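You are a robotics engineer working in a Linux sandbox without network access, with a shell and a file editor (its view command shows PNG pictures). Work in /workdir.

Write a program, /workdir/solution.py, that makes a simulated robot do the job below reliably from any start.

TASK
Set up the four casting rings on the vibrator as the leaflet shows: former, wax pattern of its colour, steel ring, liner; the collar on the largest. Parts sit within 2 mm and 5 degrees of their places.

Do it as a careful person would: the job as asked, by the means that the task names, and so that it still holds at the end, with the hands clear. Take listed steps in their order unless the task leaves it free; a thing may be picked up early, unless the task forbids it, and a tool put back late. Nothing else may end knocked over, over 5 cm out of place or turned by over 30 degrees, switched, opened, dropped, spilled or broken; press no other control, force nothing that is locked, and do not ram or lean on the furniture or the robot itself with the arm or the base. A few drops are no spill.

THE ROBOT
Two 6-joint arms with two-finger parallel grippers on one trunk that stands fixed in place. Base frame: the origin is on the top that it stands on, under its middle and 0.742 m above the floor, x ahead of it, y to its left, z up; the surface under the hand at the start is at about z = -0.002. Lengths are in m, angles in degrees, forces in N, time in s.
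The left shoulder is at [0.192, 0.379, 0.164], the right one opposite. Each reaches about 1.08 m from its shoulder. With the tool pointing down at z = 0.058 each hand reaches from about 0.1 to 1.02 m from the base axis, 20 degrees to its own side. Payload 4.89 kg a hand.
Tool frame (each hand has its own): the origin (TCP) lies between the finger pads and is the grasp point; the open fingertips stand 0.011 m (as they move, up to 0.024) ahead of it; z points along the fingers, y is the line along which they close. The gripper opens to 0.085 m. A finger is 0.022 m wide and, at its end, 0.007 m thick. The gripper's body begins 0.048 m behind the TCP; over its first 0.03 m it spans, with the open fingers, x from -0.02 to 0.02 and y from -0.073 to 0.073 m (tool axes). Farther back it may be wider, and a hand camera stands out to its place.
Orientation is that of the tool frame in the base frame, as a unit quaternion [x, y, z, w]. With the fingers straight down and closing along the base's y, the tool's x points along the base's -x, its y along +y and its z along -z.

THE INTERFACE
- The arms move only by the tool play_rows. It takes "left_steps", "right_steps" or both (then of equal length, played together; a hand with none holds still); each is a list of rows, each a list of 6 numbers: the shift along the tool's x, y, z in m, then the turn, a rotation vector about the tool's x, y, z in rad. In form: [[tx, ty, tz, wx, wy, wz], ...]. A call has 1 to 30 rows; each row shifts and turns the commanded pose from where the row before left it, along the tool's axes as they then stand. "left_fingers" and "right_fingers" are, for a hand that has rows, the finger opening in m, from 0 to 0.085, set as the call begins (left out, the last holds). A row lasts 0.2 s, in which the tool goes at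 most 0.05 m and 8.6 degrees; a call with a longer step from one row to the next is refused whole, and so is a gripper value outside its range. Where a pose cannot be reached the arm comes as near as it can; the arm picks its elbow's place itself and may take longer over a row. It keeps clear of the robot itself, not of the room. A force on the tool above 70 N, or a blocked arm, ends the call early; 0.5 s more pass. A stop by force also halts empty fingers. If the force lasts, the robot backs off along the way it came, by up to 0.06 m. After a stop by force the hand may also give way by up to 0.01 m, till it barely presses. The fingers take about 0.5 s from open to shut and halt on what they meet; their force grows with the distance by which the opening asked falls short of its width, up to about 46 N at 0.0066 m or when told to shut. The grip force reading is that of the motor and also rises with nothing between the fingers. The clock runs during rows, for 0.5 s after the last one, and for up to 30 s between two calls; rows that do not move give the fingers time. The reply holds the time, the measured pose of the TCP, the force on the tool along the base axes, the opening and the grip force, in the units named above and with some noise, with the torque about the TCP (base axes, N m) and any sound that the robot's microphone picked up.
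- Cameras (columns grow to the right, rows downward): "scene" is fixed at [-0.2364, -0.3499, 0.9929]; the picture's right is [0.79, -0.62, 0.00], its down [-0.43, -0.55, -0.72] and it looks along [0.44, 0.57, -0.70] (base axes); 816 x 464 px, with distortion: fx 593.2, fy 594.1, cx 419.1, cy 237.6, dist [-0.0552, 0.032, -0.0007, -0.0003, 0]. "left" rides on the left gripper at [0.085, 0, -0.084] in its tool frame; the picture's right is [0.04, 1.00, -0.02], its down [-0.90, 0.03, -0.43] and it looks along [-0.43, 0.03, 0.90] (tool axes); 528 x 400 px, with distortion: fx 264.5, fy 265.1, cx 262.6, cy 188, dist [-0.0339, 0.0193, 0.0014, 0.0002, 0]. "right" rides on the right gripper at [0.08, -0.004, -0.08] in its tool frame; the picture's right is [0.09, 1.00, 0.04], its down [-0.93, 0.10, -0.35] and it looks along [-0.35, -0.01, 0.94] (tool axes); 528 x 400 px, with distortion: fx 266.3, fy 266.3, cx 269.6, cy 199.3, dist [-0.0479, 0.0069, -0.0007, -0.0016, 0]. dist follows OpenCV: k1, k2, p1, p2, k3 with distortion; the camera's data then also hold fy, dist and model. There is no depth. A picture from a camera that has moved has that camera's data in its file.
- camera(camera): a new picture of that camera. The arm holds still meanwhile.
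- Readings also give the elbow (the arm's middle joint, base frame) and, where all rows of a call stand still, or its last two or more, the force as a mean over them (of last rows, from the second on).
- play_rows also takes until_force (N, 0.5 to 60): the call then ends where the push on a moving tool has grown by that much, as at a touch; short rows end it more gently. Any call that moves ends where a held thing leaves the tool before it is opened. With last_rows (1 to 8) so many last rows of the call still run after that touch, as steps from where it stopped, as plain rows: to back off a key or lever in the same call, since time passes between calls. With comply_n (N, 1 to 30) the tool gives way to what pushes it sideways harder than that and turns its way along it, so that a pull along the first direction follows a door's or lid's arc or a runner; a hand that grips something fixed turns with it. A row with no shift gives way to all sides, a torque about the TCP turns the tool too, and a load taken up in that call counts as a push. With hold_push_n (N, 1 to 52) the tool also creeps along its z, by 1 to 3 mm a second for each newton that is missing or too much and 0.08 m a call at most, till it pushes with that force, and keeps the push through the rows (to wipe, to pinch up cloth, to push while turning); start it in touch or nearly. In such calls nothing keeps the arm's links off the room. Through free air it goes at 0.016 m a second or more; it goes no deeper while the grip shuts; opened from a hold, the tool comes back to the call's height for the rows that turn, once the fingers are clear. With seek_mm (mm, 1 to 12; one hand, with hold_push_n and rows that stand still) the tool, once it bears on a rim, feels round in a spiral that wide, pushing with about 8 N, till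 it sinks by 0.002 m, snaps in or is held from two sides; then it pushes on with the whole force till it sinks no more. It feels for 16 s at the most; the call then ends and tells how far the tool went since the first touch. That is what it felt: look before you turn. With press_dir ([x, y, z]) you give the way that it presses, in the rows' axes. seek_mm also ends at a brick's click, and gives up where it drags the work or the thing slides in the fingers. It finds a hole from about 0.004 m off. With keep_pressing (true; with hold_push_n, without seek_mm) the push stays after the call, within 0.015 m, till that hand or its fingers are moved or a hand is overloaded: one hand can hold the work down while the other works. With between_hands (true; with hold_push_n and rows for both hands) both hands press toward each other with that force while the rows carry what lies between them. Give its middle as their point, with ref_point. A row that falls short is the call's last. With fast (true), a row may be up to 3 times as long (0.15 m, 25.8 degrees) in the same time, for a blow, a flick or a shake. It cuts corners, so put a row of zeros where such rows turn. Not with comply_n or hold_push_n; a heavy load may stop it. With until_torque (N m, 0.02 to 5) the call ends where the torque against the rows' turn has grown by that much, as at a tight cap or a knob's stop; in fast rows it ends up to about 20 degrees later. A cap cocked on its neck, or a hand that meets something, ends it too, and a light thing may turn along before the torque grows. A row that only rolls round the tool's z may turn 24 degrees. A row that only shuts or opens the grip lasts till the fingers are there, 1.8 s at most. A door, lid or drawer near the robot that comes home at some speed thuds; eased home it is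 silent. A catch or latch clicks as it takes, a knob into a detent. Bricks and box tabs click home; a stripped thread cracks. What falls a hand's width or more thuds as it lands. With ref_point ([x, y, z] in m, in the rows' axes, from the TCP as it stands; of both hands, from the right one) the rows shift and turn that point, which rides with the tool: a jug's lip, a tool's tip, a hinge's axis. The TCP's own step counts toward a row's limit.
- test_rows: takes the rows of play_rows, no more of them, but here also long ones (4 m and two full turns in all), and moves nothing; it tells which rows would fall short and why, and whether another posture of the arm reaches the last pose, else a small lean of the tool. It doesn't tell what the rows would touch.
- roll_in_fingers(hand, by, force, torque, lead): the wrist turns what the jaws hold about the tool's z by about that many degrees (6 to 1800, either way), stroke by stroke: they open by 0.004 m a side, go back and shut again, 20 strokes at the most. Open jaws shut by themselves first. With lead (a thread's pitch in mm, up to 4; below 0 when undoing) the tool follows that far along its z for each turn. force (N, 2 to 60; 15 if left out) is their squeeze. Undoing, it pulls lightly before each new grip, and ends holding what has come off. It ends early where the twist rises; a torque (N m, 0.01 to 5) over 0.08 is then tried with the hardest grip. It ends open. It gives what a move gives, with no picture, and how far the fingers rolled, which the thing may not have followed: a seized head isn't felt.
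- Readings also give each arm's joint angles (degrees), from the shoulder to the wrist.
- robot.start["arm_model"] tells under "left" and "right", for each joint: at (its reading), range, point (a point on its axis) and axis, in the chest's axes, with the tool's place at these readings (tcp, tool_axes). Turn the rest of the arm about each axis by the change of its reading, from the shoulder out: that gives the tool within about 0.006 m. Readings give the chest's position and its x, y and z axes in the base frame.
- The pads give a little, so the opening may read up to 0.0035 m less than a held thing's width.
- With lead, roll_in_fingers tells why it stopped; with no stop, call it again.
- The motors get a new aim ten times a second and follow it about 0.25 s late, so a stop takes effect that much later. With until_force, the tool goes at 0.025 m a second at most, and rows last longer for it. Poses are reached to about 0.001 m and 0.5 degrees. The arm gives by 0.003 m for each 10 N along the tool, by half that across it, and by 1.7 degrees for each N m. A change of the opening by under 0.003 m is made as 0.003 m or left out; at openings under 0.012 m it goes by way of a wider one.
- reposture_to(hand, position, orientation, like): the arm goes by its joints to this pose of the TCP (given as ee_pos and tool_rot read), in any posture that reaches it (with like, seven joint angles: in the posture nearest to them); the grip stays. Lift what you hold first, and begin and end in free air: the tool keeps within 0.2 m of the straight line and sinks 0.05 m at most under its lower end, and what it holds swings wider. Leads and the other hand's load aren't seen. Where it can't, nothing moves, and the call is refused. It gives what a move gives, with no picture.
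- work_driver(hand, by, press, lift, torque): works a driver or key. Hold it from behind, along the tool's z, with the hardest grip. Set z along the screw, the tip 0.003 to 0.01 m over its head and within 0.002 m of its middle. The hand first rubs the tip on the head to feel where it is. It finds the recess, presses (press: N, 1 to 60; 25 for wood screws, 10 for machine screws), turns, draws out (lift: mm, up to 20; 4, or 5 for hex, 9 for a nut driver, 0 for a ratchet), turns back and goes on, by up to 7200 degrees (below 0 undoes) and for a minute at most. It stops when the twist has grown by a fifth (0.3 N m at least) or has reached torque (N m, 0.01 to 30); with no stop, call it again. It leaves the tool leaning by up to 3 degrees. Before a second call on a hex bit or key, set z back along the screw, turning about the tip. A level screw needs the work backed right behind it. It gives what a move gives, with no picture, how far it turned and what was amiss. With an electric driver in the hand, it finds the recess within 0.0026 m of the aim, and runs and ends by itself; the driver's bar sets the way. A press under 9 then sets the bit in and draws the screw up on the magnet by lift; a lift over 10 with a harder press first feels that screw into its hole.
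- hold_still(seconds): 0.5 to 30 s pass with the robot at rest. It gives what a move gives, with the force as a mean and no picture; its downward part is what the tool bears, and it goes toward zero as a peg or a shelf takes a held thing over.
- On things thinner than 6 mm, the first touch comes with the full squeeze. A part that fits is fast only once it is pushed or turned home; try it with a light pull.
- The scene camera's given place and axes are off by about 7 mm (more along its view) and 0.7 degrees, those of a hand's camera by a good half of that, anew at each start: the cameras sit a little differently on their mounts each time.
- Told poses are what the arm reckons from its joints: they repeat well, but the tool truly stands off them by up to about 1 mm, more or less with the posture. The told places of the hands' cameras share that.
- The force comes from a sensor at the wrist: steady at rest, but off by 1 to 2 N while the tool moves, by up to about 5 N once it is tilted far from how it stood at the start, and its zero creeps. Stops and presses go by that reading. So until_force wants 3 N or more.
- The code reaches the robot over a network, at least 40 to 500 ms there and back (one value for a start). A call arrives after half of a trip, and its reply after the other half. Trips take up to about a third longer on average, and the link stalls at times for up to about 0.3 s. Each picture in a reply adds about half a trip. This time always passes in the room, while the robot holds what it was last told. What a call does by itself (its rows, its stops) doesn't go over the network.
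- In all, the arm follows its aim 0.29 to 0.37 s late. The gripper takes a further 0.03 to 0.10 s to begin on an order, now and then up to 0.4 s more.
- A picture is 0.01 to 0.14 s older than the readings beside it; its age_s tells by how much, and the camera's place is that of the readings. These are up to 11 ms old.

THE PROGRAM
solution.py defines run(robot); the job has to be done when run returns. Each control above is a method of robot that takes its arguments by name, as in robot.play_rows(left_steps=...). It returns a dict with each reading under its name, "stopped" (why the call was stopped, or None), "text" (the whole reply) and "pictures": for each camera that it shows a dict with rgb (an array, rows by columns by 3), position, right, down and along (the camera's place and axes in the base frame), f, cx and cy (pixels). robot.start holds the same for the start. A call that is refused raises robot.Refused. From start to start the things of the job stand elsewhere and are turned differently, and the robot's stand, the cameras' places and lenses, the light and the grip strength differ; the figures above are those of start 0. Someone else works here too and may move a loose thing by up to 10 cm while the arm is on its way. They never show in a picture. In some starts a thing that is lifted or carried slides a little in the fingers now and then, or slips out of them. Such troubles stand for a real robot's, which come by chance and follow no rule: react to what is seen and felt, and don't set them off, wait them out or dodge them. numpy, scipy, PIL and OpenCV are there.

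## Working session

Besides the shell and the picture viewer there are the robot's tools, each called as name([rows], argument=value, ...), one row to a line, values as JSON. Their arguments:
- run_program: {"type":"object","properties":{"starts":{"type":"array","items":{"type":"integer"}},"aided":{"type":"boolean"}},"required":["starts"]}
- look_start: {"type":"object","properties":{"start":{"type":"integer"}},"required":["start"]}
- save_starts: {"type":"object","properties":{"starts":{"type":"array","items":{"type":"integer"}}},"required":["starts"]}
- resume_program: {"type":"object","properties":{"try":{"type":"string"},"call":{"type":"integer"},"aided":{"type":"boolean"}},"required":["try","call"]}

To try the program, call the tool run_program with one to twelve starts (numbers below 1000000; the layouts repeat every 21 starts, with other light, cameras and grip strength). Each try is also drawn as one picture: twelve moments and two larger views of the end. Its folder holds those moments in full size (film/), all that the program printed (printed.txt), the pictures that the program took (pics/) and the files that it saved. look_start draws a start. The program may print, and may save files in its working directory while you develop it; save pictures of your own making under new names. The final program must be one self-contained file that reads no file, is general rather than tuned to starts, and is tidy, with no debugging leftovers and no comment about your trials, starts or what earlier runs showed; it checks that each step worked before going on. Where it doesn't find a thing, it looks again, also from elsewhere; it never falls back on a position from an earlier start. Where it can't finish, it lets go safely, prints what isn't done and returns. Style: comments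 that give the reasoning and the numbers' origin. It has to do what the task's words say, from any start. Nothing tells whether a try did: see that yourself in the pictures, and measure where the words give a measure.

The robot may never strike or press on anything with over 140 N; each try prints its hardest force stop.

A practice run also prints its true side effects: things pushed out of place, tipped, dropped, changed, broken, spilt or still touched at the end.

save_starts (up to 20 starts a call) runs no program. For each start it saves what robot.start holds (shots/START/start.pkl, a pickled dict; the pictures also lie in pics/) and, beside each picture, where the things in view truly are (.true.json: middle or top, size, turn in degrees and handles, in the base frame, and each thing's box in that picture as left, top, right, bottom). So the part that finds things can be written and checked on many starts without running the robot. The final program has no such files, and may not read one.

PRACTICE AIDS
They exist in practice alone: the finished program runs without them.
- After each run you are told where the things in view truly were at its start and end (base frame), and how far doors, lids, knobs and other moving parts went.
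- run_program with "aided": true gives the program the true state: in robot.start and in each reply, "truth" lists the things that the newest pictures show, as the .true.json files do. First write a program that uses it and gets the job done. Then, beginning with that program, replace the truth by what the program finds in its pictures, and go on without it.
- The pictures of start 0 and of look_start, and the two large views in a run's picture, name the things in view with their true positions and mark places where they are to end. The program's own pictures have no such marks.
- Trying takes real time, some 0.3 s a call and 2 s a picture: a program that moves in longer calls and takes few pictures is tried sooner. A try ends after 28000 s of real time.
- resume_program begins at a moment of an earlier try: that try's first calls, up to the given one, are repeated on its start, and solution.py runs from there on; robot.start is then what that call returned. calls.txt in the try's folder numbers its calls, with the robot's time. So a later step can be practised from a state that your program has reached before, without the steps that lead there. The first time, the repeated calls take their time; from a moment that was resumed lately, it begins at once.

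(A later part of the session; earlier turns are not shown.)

View /workdir/tmp/m.png

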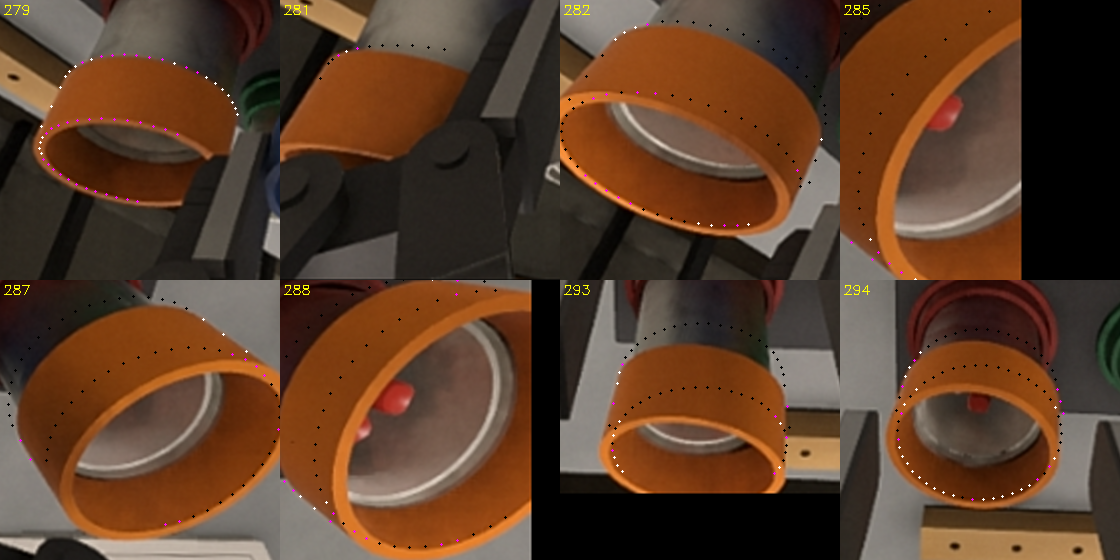

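```bash
cd /workdir && wc -l src/*.py && cat src/a_base.py src/b_kit.py
```

```text
  115 src/a_base.py
  263 src/b_kit.py
  284 src/c_vision.py
  206 src/d_robot.py
  157 src/e_moves.py
  298 src/f_survey.py
  148 src/g_plan.py
  246 src/h_transfer.py
   55 src/i_job.py
    4 src/z_run.py
 1776 total
"""Set up the four casting rings on the vibrator, as the leaflet shows.

The hand cameras are first calibrated on the vibrator's four coloured seats, which also gives
the height of the table and the size of the kit.  Every part is then found by fitting its known
outline to the pictures.  For each part the program chooses a hand and a grip that clear
everything around, looks again just before gripping, measures the part in the fingers and its
place on the vibrator, lowers it in under a force guard and looks at the result.

Poses are 4 x 4 matrices in the base frame; most functions also take stacks of them.  Lengths
are in m and angles in rad; MM and DEG convert.
"""
import itertools
from collections import namedtuple

import cv2
import numpy as np
from scipy.optimize import least_squares
from scipy.spatial.transform import Rotation
from scipy.special import erf

MM, DEG = 1e-3, np.pi / 180
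X, Y, Z = np.eye(3)


# ------------------------------------------------------------------------------------ geometry

def frame(origin=(0, 0, 0), turn=(0, 0, 0)):
    """The pose with this origin and rotation vector."""
    origin, turn = np.broadcast_arrays(np.asarray(origin, float), np.asarray(turn, float))
    pose = np.zeros(origin.shape[:-1] + (4, 4))
    matrices = Rotation.from_rotvec(turn.reshape(-1, 3).copy()).as_matrix()
    pose[..., :3, :3] = matrices.reshape(turn.shape + (3,))
    pose[..., :3, 3] = origin
    pose[..., 3, 3] = 1
    return pose


def along(axis, amounts):
    return np.multiply.outer(amounts, axis)


def turned(axis, angles):
    return frame(turn=along(axis, angles))


def raised(pose, heights):
    return frame(along(Z, heights)) @ pose


def nudged(pose, pivot, motions):
    """A pose after shifts and turns (six numbers each) in the axes of a pivot."""
    return pivot @ frame(motions[..., :3], motions[..., 3:]) @ np.linalg.inv(pivot) @ pose


def place_of(pose):
    return pose[..., :3, 3]


def turn_of(pose):
    return Rotation.from_matrix(pose[..., :3, :3]).as_rotvec()


def yaw_of(pose):
    """The part of a pose's rotation that is about the vertical."""
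    return np.arctan2(pose[..., 1, 0] - pose[..., 0, 1], pose[..., 0, 0] + pose[..., 1, 1])


def lean_of(pose):
    return np.arccos(np.clip(pose[..., 2, 2], -1, 1))


def carry_points(pose, points):
    return points @ np.swapaxes(pose[..., :3, :3], -1, -2) + pose[..., None, :3, 3]


def length(vectors):
    return np.sqrt((vectors * vectors).sum(-1))


def unit(vectors):
    return vectors / (length(vectors)[..., None] + 1e-12)


def radial(angles):
    return np.stack([np.cos(angles), np.sin(angles), np.zeros_like(angles)], -1)


def circle(middle, radius, count):
    return middle + radius * radial(np.arange(count) * 2 * np.pi / count)


def wrapped(angles):
    return (angles + np.pi) % (2 * np.pi) - np.pi


def grid(middle, reach, step):
    """The points of a level square grid that lie within reach of its middle."""
    ticks = np.arange(-int(reach / step), int(reach / step) + 1) * step
    offsets = np.stack(np.meshgrid(ticks, ticks, [0.0]), -1).reshape(-1, 3)
    return middle + offsets[length(offsets) <= reach]


def box_distance(excess):
    """Signed distance from a box, given how far a point lies beyond each pair of its faces."""
    return length(np.maximum(excess, 0)) + np.minimum(excess.max(-1), 0)


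def rod_distance(points, start, end):
    rod, offsets = (end - start)[..., None, :], points - start[..., None, :]
    share = np.clip((offsets * rod).sum(-1) / (rod * rod).sum(-1), 0, 1)
    return length(offsets - share[..., None] * rod)


inverse = np.linalg.inv


# ------------------------------------------------------------------------------------- the kit
# Sizes are those of a kit of scale 1, measured on the parts with a calibrated camera.  The whole
# kit is some percent larger or smaller; that one scale is found at each start.

COLOURS = ("red", "blue", "green", "yellow")            # the leaflet's code, largest set first
SIZES = ("large", "medium", "small", "mini")
SEAT_PLACES = np.array([[1, 1, 0], [1, -1, 0], [-1, 1, 0], [-1, -1, 0]]) * [40.17, 42.17, 0] * MM
VIBRATOR = np.array([160, 169, 58.5]) * MM              # up to the top of its plate
RACK_PIECE = np.array([44, 30, 20]) * MM                # the rack's share of one pattern
LEAFLET_HEIGHT, LEAFLET_LEAN = 0.29, 28 * DEG           # it stands behind the kit, leaning back
LEAFLET_FOOT = (0.12, 0.21)                             # least and most from the vibrator's middle
LEAFLET_DEPTH = 0.18                                    # with its stand; the wall is right behind
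SIDE_WALL = (frame(-1.52 * Y), np.array([2, 1, 2]))     # it begins beside the right arm's foot plate
RACK_FOOT = 12 * MM                                     # a racked pattern's tip over the table

# What each kind of part goes on, and the height of its foot over the foot of that.
Joint = namedtuple("Joint", "support height")
STACK = {"former": Joint("seat", 0.0), "pattern": Joint("former", 11 * MM),
         "ring": Joint("former", 5.6 * MM), "liner": Joint("ring", 0.0), "collar": Joint("ring", 46 * MM)}

SOCKET = np.array([5.3, 1.8, 19.0]) * MM                # top of a former's cone: radius, wall, height

# A pattern is a peg, a hub and 1 to 4 tooth-shaped heads, each given by (radius, height) along
# its side.  The heads stand evenly round the axis, the first toward the vibrator's -y, as in the
# leaflet's view from above.
PEG = np.array([[1.2, 0], [2.6, 1.2], [3, 2.8], [3, 8]]) * MM
HUB = np.array([[5.5, 7.7], [5.5, 16.4]]) * MM
HEAD = np.array([[2, 23.4], [4.05, 24.9], [4.4, 27.3], [4.2, 30.9], [3.3, 32]]) * MM
HEAD_SPREAD = np.array([8.7, 6.75, 5.1, 0]) * MM

# An outline is a list of short pieces of edge.  Each has a point on the edge (outer), one on the
# part's own side of it (inner) and the step to the next piece.  On a rim, inner is an edge too.
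Outline = namedtuple("Outline", "outer inner step rim seen")


def joined(pieces):
    pieces = [(outer, inner, np.broadcast_to(step, outer.shape),
               np.broadcast_to(rim, outer.shape[:2]), np.broadcast_to(seen, outer.shape[:2]))
              for outer, inner, step, rim, seen in pieces]
    return Outline(*(np.concatenate(field, 1) for field in zip(*pieces)))


class Part:
    """A part or seat.  Its pose has the origin at its foot and z along its axis."""

    def __init__(self, kind, size):
        self.kind, self.size = kind, size
        self.colour = {"ring": "steel", "liner": "white", "collar": "orange"}.get(kind, COLOURS[size])
        self.name = f"{SIZES[size]} {self.colour} {kind}"
        radius, height = 25 - 3.2 * size, 54 - 3 * size         # of the set's steel ring
        self.radius, self.wall, self.height = MM * np.array({
            "seat": (radius + 8.93, 3.15, 4.9),
            "former": (radius + 4.26, 2.8, 14.8),
            "pattern": (max(HEAD_SPREAD[size] / MM + 4.5, 5.5), 20, 32),
            "ring": (radius, 1.8, height),
            "liner": (radius - 2.1, 1.45, height - 3),
            "collar": (29.0, 3.1, 22)}[kind])
        # A chamfer makes the edge of the foot show so far in and up.
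        self.chamfer = np.array({"seat": (0, 1.4), "former": (0.4, 0.3)}.get(kind, (0, 0))) * MM
        self.pose = self.first_pose = None                      # where it was last and first seen
        self.lost, self.placed = True, False

    def heads(self):
        count = 4 - self.size
        return HEAD_SPREAD[self.size] * radial(np.arange(count) * 2 * np.pi / count - np.pi / 2)

    def twist(self, yaws):
        """What is left of turns about the axis, once those that change nothing are taken off."""
        count = len(self.heads())
        return wrapped(yaws * count) / count if self.kind == "pattern" and count > 1 else 0 * yaws

    def attitudes(self):
        """Turns that cover the ways it can come to rest, closely enough for a fit to start from."""
        if self.kind == "pattern":
            count = len(self.heads())
            ends, leans, yaws = (0, 180), (28, 55, 82), np.arange(0, 360, 22.5)
            rolls = np.arange(3 if count > 1 else 1) * 120 / count
        elif self.kind == "former":
            ends, leans, yaws, rolls = (0, 180), (90,), np.arange(0, 360, 15), (0,)
        else:                                                   # a plain tube's ends are alike
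            ends, leans, yaws, rolls = (0,), (90,), np.arange(0, 180, 15), (0,)
        angles = np.array([*itertools.product((0,), ends, rolls), *itertools.product(yaws, leans, rolls)]) * DEG
        return turned(Z, angles[:, 0]) @ turned(Y, angles[:, 1]) @ turned(Z, angles[:, 2])

    def outline(self, eyes, count):
        """The edges seen from each of the eyes (own axes), with count pieces to a full rim."""
        return (self._pattern_outline if self.kind == "pattern" else self._tube_outline)(eyes, count)

    def _tube_outline(self, eyes, count):
        bearing = np.arctan2(eyes[:, 1:2], eyes[:, :1])
        flank = np.arccos(np.minimum(self.radius / (length(eyes[:, None, :2]) + 1e-9), 1))

        def end(radius, wall, height, up, pieces, hollow=True):
            angles = (np.arange(pieces) + 0.5) * 2 * np.pi / pieces - np.pi
            out = radial(bearing + angles)
            facing = (eyes[:, 2:] - height) * up > 0.25 * length(eyes)[:, None]
            outer = radius * out + height * Z
            inner = outer - np.where(facing[..., None], wall * out, 3 * MM * up * Z)
            step = out[..., [1, 0, 2]] * ((Y - X) * 2 * np.pi * radius / pieces)
            return outer, inner, step, facing & hollow, facing | (np.abs(angles) < flank)

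        pieces = [end(self.radius, self.wall, self.height, 1, count),
                  end(self.radius - self.chamfer[0], self.wall, self.chamfer[1], -1, count, self.kind != "former")]
        steps = int(count * self.height / (3 * np.pi * self.radius))
        for side in (-1, 1) if steps else ():
            levels = along(Z, (np.arange(steps) + 0.5) * self.height / steps)
            outer = self.radius * radial(bearing + side * flank) + levels
            inner = self.radius * radial(bearing + side * (flank - 0.6)) + levels
            pieces.append((outer, inner, Z * self.height / steps, False, flank > 0.6))
        if self.kind == "former":
            outer, inner, step, facing, _ = end(*SOCKET, 1, count // 4)
            pieces.append((outer, inner, step, facing, facing))
        return joined(pieces)

    def _pattern_outline(self, eyes, count):
        lumps = [(0 * Z, PEG), (0 * Z, HUB)] + [(foot, HEAD) for foot in self.heads()]
        middles = np.array([foot + side[:, 1].mean() * Z for foot, side in lumps])
        radii = np.array([side[:, 0].max() for _, side in lumps])
        angles = np.arange(count // 3) * 2 * np.pi / (count // 3)
        pieces = []
        for index, (foot, side) in enumerate(lumps):
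            # A convex lump's outline is its farthest point in each direction across the sight.
            sight = unit(middles[index] - eyes)[:, None]
            across = unit(np.cross(sight, Z + 1e-6 * X))
            out = np.cos(angles)[:, None] * across + np.sin(angles)[:, None] * np.cross(sight, across)
            level = out * (X + Y)
            corner = side[(np.stack([length(level), out[..., 2]], -1) @ side.T).argmax(-1)]
            outer = foot + corner[..., :1] * unit(level) + corner[..., 1:] * Z
            # For what they hide of each other, the lumps count as balls.
            rays, others = unit(outer - eyes[:, None]), middles - eyes[:, None]
            ranges = length(others)[:, None]
            misses = ranges ** 2 - (rays @ np.swapaxes(others, 1, 2)) ** 2
            free = ((misses > (1.17 * radii) ** 2) | (ranges >= ranges[..., index, None])).all(-1)
            step = np.cross(sight, out) * radii[index] * angles[1]
            pieces.append((outer, outer - 2.5 * MM * out, step, False, free))
        return joined(pieces)


class Bench:
    """What is known of the table and of all that stands on it."""

    def __init__(self):
        self.scale, self.table = 1.0, 0.0
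        self.seats = [Part("seat", size) for size in range(4)]
        # The leaflet's steps in their order; within a step it goes from mini to large.
        self.parts = [Part(kind, size) for kind in ("former", "pattern", "ring", "liner")
                      for size in (3, 2, 1, 0)] + [Part("collar", 0)]
        self.vibrator = None
        self.boxes = {}                                         # name: (middle pose, half sizes)
        # Boxes to keep out of.  At first that is everything lower than a standing leaflet.
        self.zones = [(frame(), np.array([2, 2, LEAFLET_HEIGHT])), SIDE_WALL]

    def support(self, part):
        return next(other for other in self.seats + self.parts
                    if (other.kind, other.size) == (STACK[part.kind].support, part.size))

    def is_due(self, part):
        """Whether all that comes before a part in its set is in place."""
        earlier = self.parts[:self.parts.index(part)]
        return self.support(part).pose is not None and all(other.placed for other in earlier
                                                           if other.size == part.size)

    def home(self, part):
        """A part's place: upright and central on its support, and turned as the vibrator is."""
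        return frame(place_of(self.support(part).pose) + STACK[part.kind].height * self.scale * Z,
                     yaw_of(self.vibrator) * Z)

    def is_home(self, part, pose):
        """Whether a part is within the task's 2 mm and 5 degrees, less the error of measuring."""
        miss = inverse(self.home(part)) @ pose
        return (length(self.middle(part, miss)[:2]) < 1.7 * MM and abs(place_of(miss)[2]) < 2.5 * MM
                and lean_of(miss) < 4 * DEG and abs(part.twist(yaw_of(miss))) < 4.5 * DEG)

    def mouth(self, part):
        """How high over its place a part first meets its support."""
        top = SOCKET[2] if part.kind == "pattern" else self.support(part).height
        return (top - STACK[part.kind].height) * self.scale

    def overhead(self, part):
        """How high over its place it passes 15 mm clear; a ring also has the pattern to pass."""
        pattern = (STACK["pattern"].height + HEAD[-1, 1] - STACK["ring"].height) * self.scale
        return (pattern if part.kind == "ring" else self.mouth(part)) + 15 * MM

    def sized(self, pose):
        """The map from a part's sizes at scale 1 to the base frame."""
        return pose * [self.scale, self.scale, self.scale, 1]

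    def stand_box(self, name, place, size):
        """Note a box on the table, turned as the vibrator is."""
        half = size * self.scale / 2
        self.boxes[name] = frame([*place[:2], self.table + half[2]], yaw_of(self.vibrator) * Z), half

    def behind(self, points):
        """How far points lie beyond the vibrator's middle, toward the leaflet."""
        return (points - place_of(self.vibrator)) @ self.vibrator[:3, 0]

    def fence_off_leaflet(self):
        """Keep out of the walls, and of a slab that leans back from just behind the farthest part."""
        reached = [self.behind(self.middle(part, pose)) + part.radius for part in self.parts
                   for pose in (part.pose, part.first_pose) if pose is not None]
        behind = np.clip(max(reached, default=0) + 0.015, *LEAFLET_FOOT)
        half = np.array([0.15, 1.0, LEAFLET_HEIGHT / 2 / np.cos(LEAFLET_LEAN)])
        self.zones = [(self.vibrator @ frame(behind * X, LEAFLET_LEAN * Y) @ frame(half * (X + Z)), half),
                      (self.vibrator @ frame((behind + LEAFLET_DEPTH + 1) * X), np.array([1, 2, 2])), SIDE_WALL]

    def distance(self, points, without=(), as_seen=False):
        """Signed distance of each point from the nearest thing.  For a hand, tubes are solid and
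        the zones count; as seen, neither holds."""
        shape, points = points.shape[:-1], points.reshape(-1, 3)
        nearest = points[:, 2] - self.table
        for pose, half in list(self.boxes.values()) + ([] if as_seen else self.zones):
            local = carry_points(inverse(pose), points)
            nearest = np.minimum(nearest, box_distance(np.abs(local) - half))
        for part in self.seats + self.parts:
            if part.pose is None or part in without:
                continue
            bound = np.hypot(part.radius, part.height) * self.scale
            near = np.flatnonzero(length(points - place_of(part.pose)) - bound < nearest)
            local = carry_points(inverse(self.sized(part.pose)), points[near])
            beyond = length(local[:, :2]) - part.radius
            if as_seen:
                beyond = np.maximum(beyond, -part.wall - beyond)
            excess = np.stack([beyond, np.abs(local[:, 2] - part.height / 2) - part.height / 2], -1)
            nearest[near] = np.minimum(nearest[near], box_distance(excess) * self.scale)
        return nearest.reshape(shape)

    def middle(self, part, pose):
        return place_of(pose) + pose[..., :3, 2] * part.height * self.scale / 2

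    def has_room(self, part, pose):
        """Whether a part could be there without sharing the place of another loose one."""
        room = np.ones(pose.shape[:-2], bool)
        for other in self.parts:
            if not (other is part or other.lost or other.placed):
                apart = length(self.middle(part, pose) - self.middle(other, other.pose))
                room &= apart > 0.7 * (part.radius + other.radius) * self.scale
        return room

    def upright(self, part, place, yaw):
        """Of the yaws at which a part looks the same, this takes the one nearest the vibrator's."""
        return frame(place, (yaw_of(self.vibrator) + part.twist(yaw - yaw_of(self.vibrator))) * Z)

    def about_middle(self, part, middles, turns):
        return frame(middles) @ turns @ frame(-part.height * self.scale / 2 * Z)

    def end_for_end(self, part, pose):
        return pose @ frame(part.height * self.scale * Z, np.pi * X)

    def floor(self, part, spots):
        """Where a falling part would be stopped at each spot: as far down as a ball gets that
        is as thick as the part."""
        radius = min(part.radius, part.height / 2) * self.scale
        balls = spots * (X + Y) + (self.table + 0.2) * Z
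        for _ in range(25):
            balls = balls - along(Z, self.distance(balls, [part], as_seen=True) - 0.6 * radius)
        return balls - 0.6 * radius * Z

    def hides(self, eye, points, part):
        """Which points of a part lie behind something else.  Steps are finer than any wall."""
        rays = along(unit(eye - points), np.arange(2, 110, 1.3) * MM)
        return (self.distance(points + rays, [part], as_seen=True) < 0).any(0)
```

```bash
cd /workdir && cat src/g_plan.py
```

```text
# ---------------------------------------------------------------------------- choosing a grip

# A hold: the yaws of the tool round the part that it allows, the point between the pads at each
# (in axes turned by that yaw), the width between the pads, how far the fingertips reach past
# that point, and a cost that ranks it.
Hold = namedtuple("Hold", "spins points width past cost")
# A plan: that point and the part's pose in the tool's axes, and the part's pose at both ends.
Plan = namedtuple("Plan", "hand width pinch grip start goal")
SPARE = 8 * MM                                          # the jaws open this much wider than a part


def has_fallen(pose):
    return lean_of(pose) > 25 * DEG


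def is_upside_down(pose):
    return bool(lean_of(pose) > 135 * DEG)


def holds_of(part, scale):
    spins = np.arange(24) * 15 * DEG
    if part.kind == "collar":
        # Too limp to be squeezed across, so it is taken by its wall; with the wall's curve over
        # a 22 mm pad, that is 7 mm thick.
        return [Hold(spins, np.array([0, side * 25.8, 16]) * MM * scale, 7 * MM, 6 * MM * scale, 0)
                for side in (-1, 1)]
    if part.kind != "pattern":
        # Only the top 10 mm of a former stand out of its seat, and a liner has to be let go as
        # high over its place as it is gripped deep; so these two are gripped short.
        depth = {"former": 4.4 * scale, "liner": 5, "ring": 9}[part.kind] * MM
        hold = Hold(spins, (part.height * scale - depth) * Z, 2 * part.radius * scale, depth, 0)
        return [hold._replace(points=depth * Z) if is_upside_down(part.pose) else hold]
    # A pattern is steadiest where a pad lies along the hub or on two heads at once.
    by_heads = {0: [(spins[3::6], 0), (spins[::6], 2)], 1: [(spins[::4], 0), (spins[2::4], 4)],
                2: [(spins[::12], 2)], 3: [(spins, 8)]}
    by_hub = {0: [], 1: [], 2: [spins[6::12]], 3: [spins]}
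    holds = [Hold(some, 14 * MM * scale * Z, 2 * HUB[0, 0] * scale, 3.3 * MM, 0) for some in by_hub[part.size]]
    for some, cost in by_heads[part.size]:
        heads = carry_points(turned(Z, -some), part.heads() + 28 * MM * Z) * scale
        across = heads[..., 1:2]
        sides = [np.abs(across - end) < 0.1 * MM for end in (across.min(1)[:, None], across.max(1)[:, None])]
        points = np.mean([(heads * side).sum(1) / side.sum(1) for side in sides], 0)
        # The jaws first feel a head when they are 8.5 mm apart over it.
        holds.append(Hold(some, points, np.ptp(across[0]) + 8.5 * MM * scale, 11 * MM, cost))
    return holds


class Planner:
    """Ranks the ways to take a part from where it is to where it is wanted."""

    # Leaning about the closing line keeps the pads flat on the part, and moves the wrist by up to
    # 0.15 m: out to the far side of the bench, or away from an arm's foot.  A part that has
    # fallen over needs a far greater angle between the tool and its axis.
    TILTS = np.array([0, -8, 8, -16, 16, -24, 24, -34, 34]) * DEG
    FALLEN_TILTS = np.arange(-165, 166, 10) * DEG
    # A leaning pad dips one corner, so it may have to pinch near that corner: so far aside of
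    # its middle and behind its tip, at this cost.
    PINCHES = [(side * aside * MM, past * MM, 8 - past + aside / 3) for side in (-1, 1)
               for aside, past in ((4, 5), (4, 3), (7, 5), (7, 3), (7.5, 2.2), (8.4, 1.7))]

    def __init__(self, arms):
        self.arms, self.bench = arms, arms.bench

    def _cost(self, hand, poses, balls, without):
        """How awkward it is to come straight down to each pose; infinite where that cannot be."""
        lean, costs = np.pi - lean_of(poses), np.full(poses.shape[:-2], np.inf)
        steep = lean < 72 * DEG
        if steep.any():
            column = raised(poses[steep], np.array([0, 0.012, 0.025, 0.045])[:, None])
            gaps = (self.bench.distance(carry_points(column, balls[:, :3]), without) - balls[:, 3]).min(0)
            room = self.arms.freedom(hand, raised(poses[steep], np.array([0, 0.05, 0.1])[:, None])).min(0)
            cost = (np.exp(-np.maximum(gaps, 0) / (3 * MM)).sum(-1) + 5 * np.exp(-np.maximum(room, -0.01) / 0.018)
                    + lean[steep] / (16 * DEG) + (lean[steep] / (45 * DEG)) ** 4)
            costs[steep] = np.where((gaps.min(-1) > 0.8 * MM) & (room > -8 * MM), cost, np.inf)
        return costs

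    def _offers(self, part, start, goal, hand, hold, pinch):
        """The cheapest plans with one hand and hold, each with its cost."""
        tilts = self.FALLEN_TILTS if has_fallen(start) else self.TILTS
        tools = turned(Z, hold.spins) @ frame(hold.points) @ DOWN @ turned(Y, tilts[:, None]) @ frame(-pinch)
        balls = gripper_balls(hold.width + SPARE)
        picking = self._cost(hand, start @ tools, balls, [part])
        # A liner is let go with the fingers over its ring, and the collar's finger is over the bore.
        passed = [part, self.bench.support(part)] if part.kind in ("liner", "collar") else [part]
        placing = self._cost(hand, goal @ tools, balls, passed)
        turns = wrapped(hold.spins - hold.spins[:, None])
        turning = 0.4 * np.abs(yaw_of(goal @ turned(Z, turns) @ inverse(start)))
        if part.kind == "pattern" and not has_fallen(goal):
            # The pads must leave the peg free.  The heads are to stand as in the leaflet; where
            # that is out of reach, the pattern is stood in its former anyhow and turned afterwards.
            placing[carry_points(tools, balls[:, :3])[..., 2].min(-1) < HUB[0, 1] * self.bench.scale + MM] = np.inf
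            turning += 20 * (np.abs(part.twist(turns)) > DEG) + 6 * (np.abs(turns) > DEG) * (not has_fallen(start))
        costs = picking[:, :, None] + placing[:, None] + turning
        for tilt, pick, place in zip(*np.unravel_index(np.argsort(costs, None)[:30], costs.shape)):
            yield costs[tilt, pick, place], Plan(hand, hold.width, pinch, inverse(tools[tilt, pick]),
                                                 start, goal @ turned(Z, turns[pick, place]))

    def plans(self, part, goal):
        starts, offers = [part.pose], []
        if part.kind in ("ring", "liner") and has_fallen(part.pose):
            starts.append(self.bench.end_for_end(part, part.pose))
        for start, hand, hold in itertools.product(starts, self.arms.by_readiness(), holds_of(part, self.bench.scale)):
            for aside, past, extra in [(0, hold.past, 0)] + self.PINCHES:
                pinch = np.array([aside, 0, fingertip(hold.width) - past])
                offers += [(cost + extra + hold.cost + 0.7 * self.arms.resting(hand), plan)
                           for cost, plan in self._offers(part, start, goal, hand, hold, pinch)]
        return [plan for cost, plan in sorted(offers, key=lambda offer: offer[0]) if np.isfinite(cost)]

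    def choose(self, part, goal):
        """The best plan that has a free way which the robot's own check passes as well, or None."""
        for plan in self.plans(part, goal)[:60]:
            hand, pick, place = plan.hand, plan.start @ inverse(plan.grip), plan.goal @ inverse(plan.grip)
            carry = next(self.arms.ways(hand, raised(pick, 0.015), raised(place, self.bench.overhead(part)),
                                        self.arms.balls(plan.width, part, plan.grip), [part]), None)
            if carry is None:
                continue
            self.arms.rest(self.arms.other(hand))
            if abs(hand.asked - plan.width - SPARE) > MM:               # the check goes by the opening
                hand.fingers(plan.width + SPARE)
            reach = self.arms.way_to(hand, raised(pick, 0.03))
            if reach is None:
                continue
            # The check overlooks misses under 3 mm, so it also gets poses that far to each side.
            reach = np.concatenate([reach, frame(circle(0, 3.5 * MM, 5)) @ pick])
            if hand.allows(reach, 6) and hand.allows(np.concatenate([reach, carry, place[None]])):
                return plan
        return None

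    def lay_by(self, part):
        """A pose, on its side, from which a part is easily stood up.  It is sought well within
        the patch where the kit was laid out, since only there all things on the table are known."""
        bench = self.bench
        kit = np.array([place_of(inverse(bench.vibrator) @ other.first_pose) for other in bench.parts
                        if other.first_pose is not None])
        spots = grid(np.zeros(3), 0.3, 0.018)
        inside = ((spots > kit.min(0) + 0.04 * Y) & (spots < kit.max(0) - 0.04 * Y))[:, :2].all(1)
        spots = carry_points(bench.vibrator, spots[inside]) + part.radius * bench.scale * Z
        turns = turned(Z, np.arange(12) * 30 * DEG) @ turned(Y, np.pi / 2)
        poses = bench.about_middle(part, spots[:, None], turns).reshape(-1, 4, 4)
        # A hand has to come to its top at 45 degrees, and to its foot too if that is up now.
        ends = [poses] + [bench.end_for_end(part, poses)] * is_upside_down(part.pose)
        opening = 2 * part.radius * bench.scale + 2 * SPARE
        tool = frame(part.height * bench.scale * Z) @ DOWN @ turned(Y, -np.pi / 4) @ frame(-fingertip(opening) * Z)
        balls = self.arms.balls(opening, part, inverse(tool))
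        costs = sum(np.min([self._cost(hand, raised(end, 5 * MM) @ tool, balls, [part])
                            for hand in self.arms.by_readiness()], 0).clip(0, 1000) for end in ends)
        return poses[costs.argmin()]
```

```bash
cd /workdir && cat src/h_transfer.py
```

```text
# ------------------------------------------------------------------------------- the assembly

# How far under a part's width the jaws are asked at first, with each further try and at the
# most, in mm, and the grip force in N that is enough.  Rubber gives about 1 N a millimetre.
# Wax would be crushed by the 20 N that the jaws give from 1 mm under, so they creep up on it.
SQUEEZE = {"former": (6, 3, 9, 2.5), "pattern": (0.2, 0.13, 0.86, 1.8), "ring": (2.5, 1, 3.5, 10),
           "liner": (2, 1, 3, 8), "collar": (1.2, 0.3, 2.7, 5)}
TOUCH = 4                                               # N; the force reading errs by up to 2


class Transfer:
    """One attempt to take one part to its place."""

    def __init__(self, arms, part, plan):
        self.arms, self.bench, self.part = arms, arms.bench, part
        self.plan, self.hand = plan, plan.hand
        part.pose = self.origin = plan.start
        self.lifted = False

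    def go(self, goal):
        if not self.arms.travel(self.hand, goal):
            raise Setback("there is no free way")

    def ease(self, goal, step=0.005):
        """A move on which nothing should be met."""
        stopped = self.hand.slide(goal, step, until_force=2 * TOUCH)
        if stopped:
            raise Stopped(stopped)

    def settle(self, goal):
        """Go to a pose and correct a miss, down to the 0.6 mm by which the joints stick."""
        self.ease(goal)
        for _ in range(3):
            miss = place_of(self.hand.pose) - place_of(goal)
            if length(miss[:2]) > 0.6 * MM:
                self.ease(frame(-0.5 * miss) @ self.hand.aim)

    def peek(self, above, point):
        """Look at a point under a pose.  If there is room, the hand stands back for it, so that
        it shows clear of the fingers and of whatever is held."""
        hand, camera = self.hand, above @ self.hand.camera
        sight, offset = camera[:3, :3] @ (Z - 0.22 * Y), point - place_of(camera)
        back = (offset - sight * offset[2] / min(sight[2], -0.2)) * (X + Y)
        back *= min(1, 0.06 / length(back))
        balls = self.arms.balls(hand.opening, hand.held, hand.grip)
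        for share, higher in ((1, 0), (1, 0.03), (0.5, 0.03), (0, 0.06), (0, 0.03), (0, 0)):
            goal = frame(share * back + higher * Z) @ above
            if share and (self.arms.gap(goal, balls, [hand.held]) < 10 * MM or self.arms.freedom(hand, goal) < 0):
                continue
            if self.arms.travel(hand, goal):
                return hand.look()
        raise Setback("there is no free way")

    def confirm(self, views):
        """Measure the part once more where it was seen; someone may have moved it since."""
        pose = seen_again(self.bench, self.part, views)
        if pose is None:
            raise Setback("it is not where it was seen")
        return pose

    def pick(self):
        part, hand, grip = self.part, self.hand, self.plan.grip
        view = self.peek(raised(part.pose @ inverse(grip), 0.05), self.bench.middle(part, part.pose))
        part.pose = self.origin = self.confirm([view])
        goal = part.pose @ inverse(grip)
        # A last look, with the fingertips just over the part.
        top = carry_points(goal, self.arms.balls(0, part, grip)[len(gripper_balls(0)):, :3])[:, 2].max()
        self.go(raised(goal, top + 8 * MM - self.tips(goal)))
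        if length(place_of(self.confirm([hand.look()])) - place_of(part.pose)) > 2.5 * MM:
            raise Setback("it has been moved")
        self.settle(goal)
        self.close()
        # The jaws centre the part between them; along the pads it stays where it was.
        hand.held, hand.grip = part, inverse(hand.pose) @ part.pose
        hand.grip[1, 3] = grip[1, 3]
        self.lifted = True

    def tips(self, tool):
        """The height of the lowest corner of the fingers."""
        return carry_points(tool, gripper_balls(self.hand.opening)[:, :3])[:, 2].min()

    def close(self):
        hand, width = self.hand, self.plan.width
        first, more, most, enough = SQUEEZE[self.part.kind]
        if self.part.kind == "pattern" and has_fallen(self.origin):
            first -= 6 * more                           # its heads may meet the pads corner first
        for squeeze in np.arange(first, most + 1e-6, more) * MM:
            # The jaws make no step under 3 mm, and from that near they also arrive gently.
            if squeeze < 3.3 * MM:
                hand.fingers(width - squeeze + 3.3 * MM)
            hand.fingers(width - squeeze)
            if self.part.kind == "former":
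                hand.fingers(None)                      # rubber takes a second to come to rest
            if hand.reading("grasp_force") >= enough:
                break
        if hand.reading("grasp_force") < enough / 4 or hand.opening > width + 1.5 * MM:
            raise Setback("the jaws did not close on it")

    def check_grip(self, view):
        """Measure the part in the fingers.  One picture tells distance poorly, so the simplest
        story that fits is believed: it stayed put, it sank and swung, or it slid any way."""
        part, hand = self.part, self.hand
        squash = np.eye(4)
        if part.kind == "former":                       # it grows in height by half its squeeze
            squeeze = np.clip(1 - hand.opening / self.plan.width, 0, 0.25)
            squash[:3, :3] += squeeze * (np.outer(Z, Z) / 2 - np.outer(hand.grip[1, :3], hand.grip[1, :3]))
        pivot = hand.pose @ frame(self.plan.pinch, np.arctan2(hand.pose[2, 0], hand.pose[2, 2]) * Y)
        plays = np.repeat([MM, DEG], 3) * [[0.1, 0.4, 0.1, 0.7, 0.3, 0.7], [0.1, 0.4, 4, 1, 5, 1],
                                           [4, 0.4, 4, 1.5, 7, 2]]
        best = Finder(self.bench, part, [view], squash).simplest(part.pose, plays, pivot)
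        if best.match < FAIR_MATCH and hand.reading("grasp_force") < 1:
            hand.held = hand.grip = None
            part.pose = frame(place_of(part.pose) * (X + Y) + self.bench.table * Z)
            raise Setback("it slipped out of the fingers")
        if best.match >= FAIR_MATCH:
            part.pose, hand.grip = best.pose, inverse(hand.pose) @ best.pose

    def home(self):
        return frame(place_of(self.bench.home(self.part)), turn_of(self.plan.goal))

    def over(self, height):
        """The tool's pose that holds the part so high over its place."""
        return raised(self.home() @ inverse(self.hand.grip), height)

    def height(self):
        return place_of(self.hand.pose @ self.hand.grip)[2] - place_of(self.home())[2]

    def carry(self):
        """Bring the part near its place, and measure both from there: so close by, the errors of
        the arm and of the camera are the same for the two."""
        support, overhead = self.bench.support(self.part), self.bench.overhead(self.part)
        self.ease(raised(self.hand.aim, 0.015), 0.003)
        view = self.peek(self.over(overhead), self.bench.middle(support, support.pose))
        self.check_grip(view)
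        sighting = Finder(self.bench, support, [view]).near(support.pose, play_of(1.5, 0))
        if sighting.match >= FAIR_MATCH:
            support.pose = sighting.pose
        elif sighting.seen > 0.25 and sighting.match < TRACE_MATCH:
            raise Setback(f"the {support.name} is not where it was seen")
        self.go(self.over(overhead))

    def lower(self, end):
        """Go straight down till the part is that high over its place, or rests on something."""
        # A brush with the wall on the way in stops the arm too, so go on while it still sinks.
        for _ in range(5):
            before = self.height()
            stopped = self.hand.slide(raised(self.hand.aim, end - 0.7 * MM - before), 0.002, until_force=TOUCH)
            if stopped and "force" not in stopped:
                raise Stopped(stopped)
            if not stopped or not end + 0.5 * MM < self.height() < min(before, self.bench.mouth(self.part)) - MM:
                break

    def insert(self, attempt):
        """Returns whether the part went in.  Later attempts are made a little to each side."""
        mouth = self.bench.mouth(self.part)
        aside = 0.6 * MM * np.sqrt(max(attempt - 1, 0)) * radial(np.array(attempt * 2.4))
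        self.settle(frame(aside) @ self.over(mouth + 2.5 * MM))
        self.lower(0)
        if self.height() < mouth / 2:
            # A lightly held part that met the rim may have given way in the fingers instead.
            self.check_grip(self.hand.look())
        return self.height() < mouth / 2

    def insert_liner(self, attempt):
        """A liner has 0.3 mm of play, less than the arm can aim.  So it is dipped in aslant, its
        low edge is leant against the ring's far wall, which lines the two up, and it is righted."""
        hand, mouth, radius = self.hand, self.bench.mouth(self.part), self.part.radius * self.bench.scale
        ahead = radial(np.arange(8) * np.pi / 4 + attempt)
        slant = np.arcsin(3.8 * MM / radius)            # the low edge is 3.8 mm under the middle

        def dipped(share, push, depth):
            edge = place_of(self.home()) + radius * ahead + mouth * Z
            return (frame(edge + (push * ahead - depth * Z) * MM, share * slant * np.cross(Z, ahead))
                    @ frame(-edge) @ self.over(mouth))

        stages = np.array([dipped(*stage) for stage in (
            (1, -2.5, -6), (1, -2.5, 2.3), (1, 0.5, 2.3), (0.5, 1, 2.3), (0, 1.4, 2.6), (0, 1, 5), (0, 0, 9))])
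        balls = self.arms.balls(hand.opening)
        room = np.minimum(self.arms.freedom(hand, stages[2]), self.arms.gap(stages[2], balls, [self.part]))
        stages = stages[:, np.argmax(np.minimum(room, 0.02))]
        self.settle(stages[0])
        way = np.concatenate([np.concatenate([straight(start, goal, 1.2 * MM), [goal] * 2])
                              for start, goal in zip(stages, stages[1:])])
        hand.play(way, until_force=2 * TOUCH)
        if self.height() > mouth - 3 * MM:
            return False
        # It is let go once the fingertips are just over the ring, and slides down the rest.
        end = place_of(self.home())[2] + mouth + 2 * MM - self.tips(self.over(0))
        self.settle(self.over(mouth - 10 * MM))
        self.lower(end)
        return self.height() < end + 6 * MM

    def release(self):
        hand = self.hand
        if hand.held:
            self.part.pose = hand.pose @ hand.grip
        hand.held = hand.grip = None
        # A finger inside the collar needs more room, since the wall curves round it.
        hand.fingers(self.plan.width + SPARE + 6 * MM * (self.part.kind == "collar"))
        hand.slide(raised(hand.aim, 0.035), 0.005)

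    def inspect(self):
        """Two views give the part's height and lean as well as its place."""
        views = [self.hand.look(), self.peek(raised(self.hand.aim, 0.005), place_of(self.home()))]
        if not seen_home(self.bench, self.part, views, FAINT_MATCH):
            raise Setback("it does not sit right")

    def fit(self):
        self.pick()
        for attempt in range(8):
            try:
                self.carry()
                if (self.insert_liner if self.part.kind == "liner" else self.insert)(attempt):
                    break
            except Stopped:
                self.check_grip(self.hand.look())
        else:
            raise Setback("it does not go in")
        self.release()
        self.inspect()

    def set_down(self, pose):
        hand = self.hand
        self.ease(raised(hand.aim, 0.015), 0.003)
        self.go(raised(pose @ inverse(hand.grip), 0.02))
        hand.slide(pose @ inverse(hand.grip), 0.002, until_force=TOUCH)

    def set_aside(self):
        self.pick()
        self.set_down(self.plan.goal)
        self.release()
        self.part.lost = True                           # it may roll a little

    def back_out(self):
        """After a setback: put what is held back where it came from, and get clear."""
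        hand = self.hand
        self.part.lost = True
        if hand.held:
            try:
                self.set_down(self.origin)
            except Setback:                             # then on whatever lies under the hand
                if hand.reading("grasp_force") > 1:
                    hand.slide(raised(hand.aim, self.bench.table - self.tips(hand.aim)), 0.003, until_force=TOUCH)
        self.release()
```

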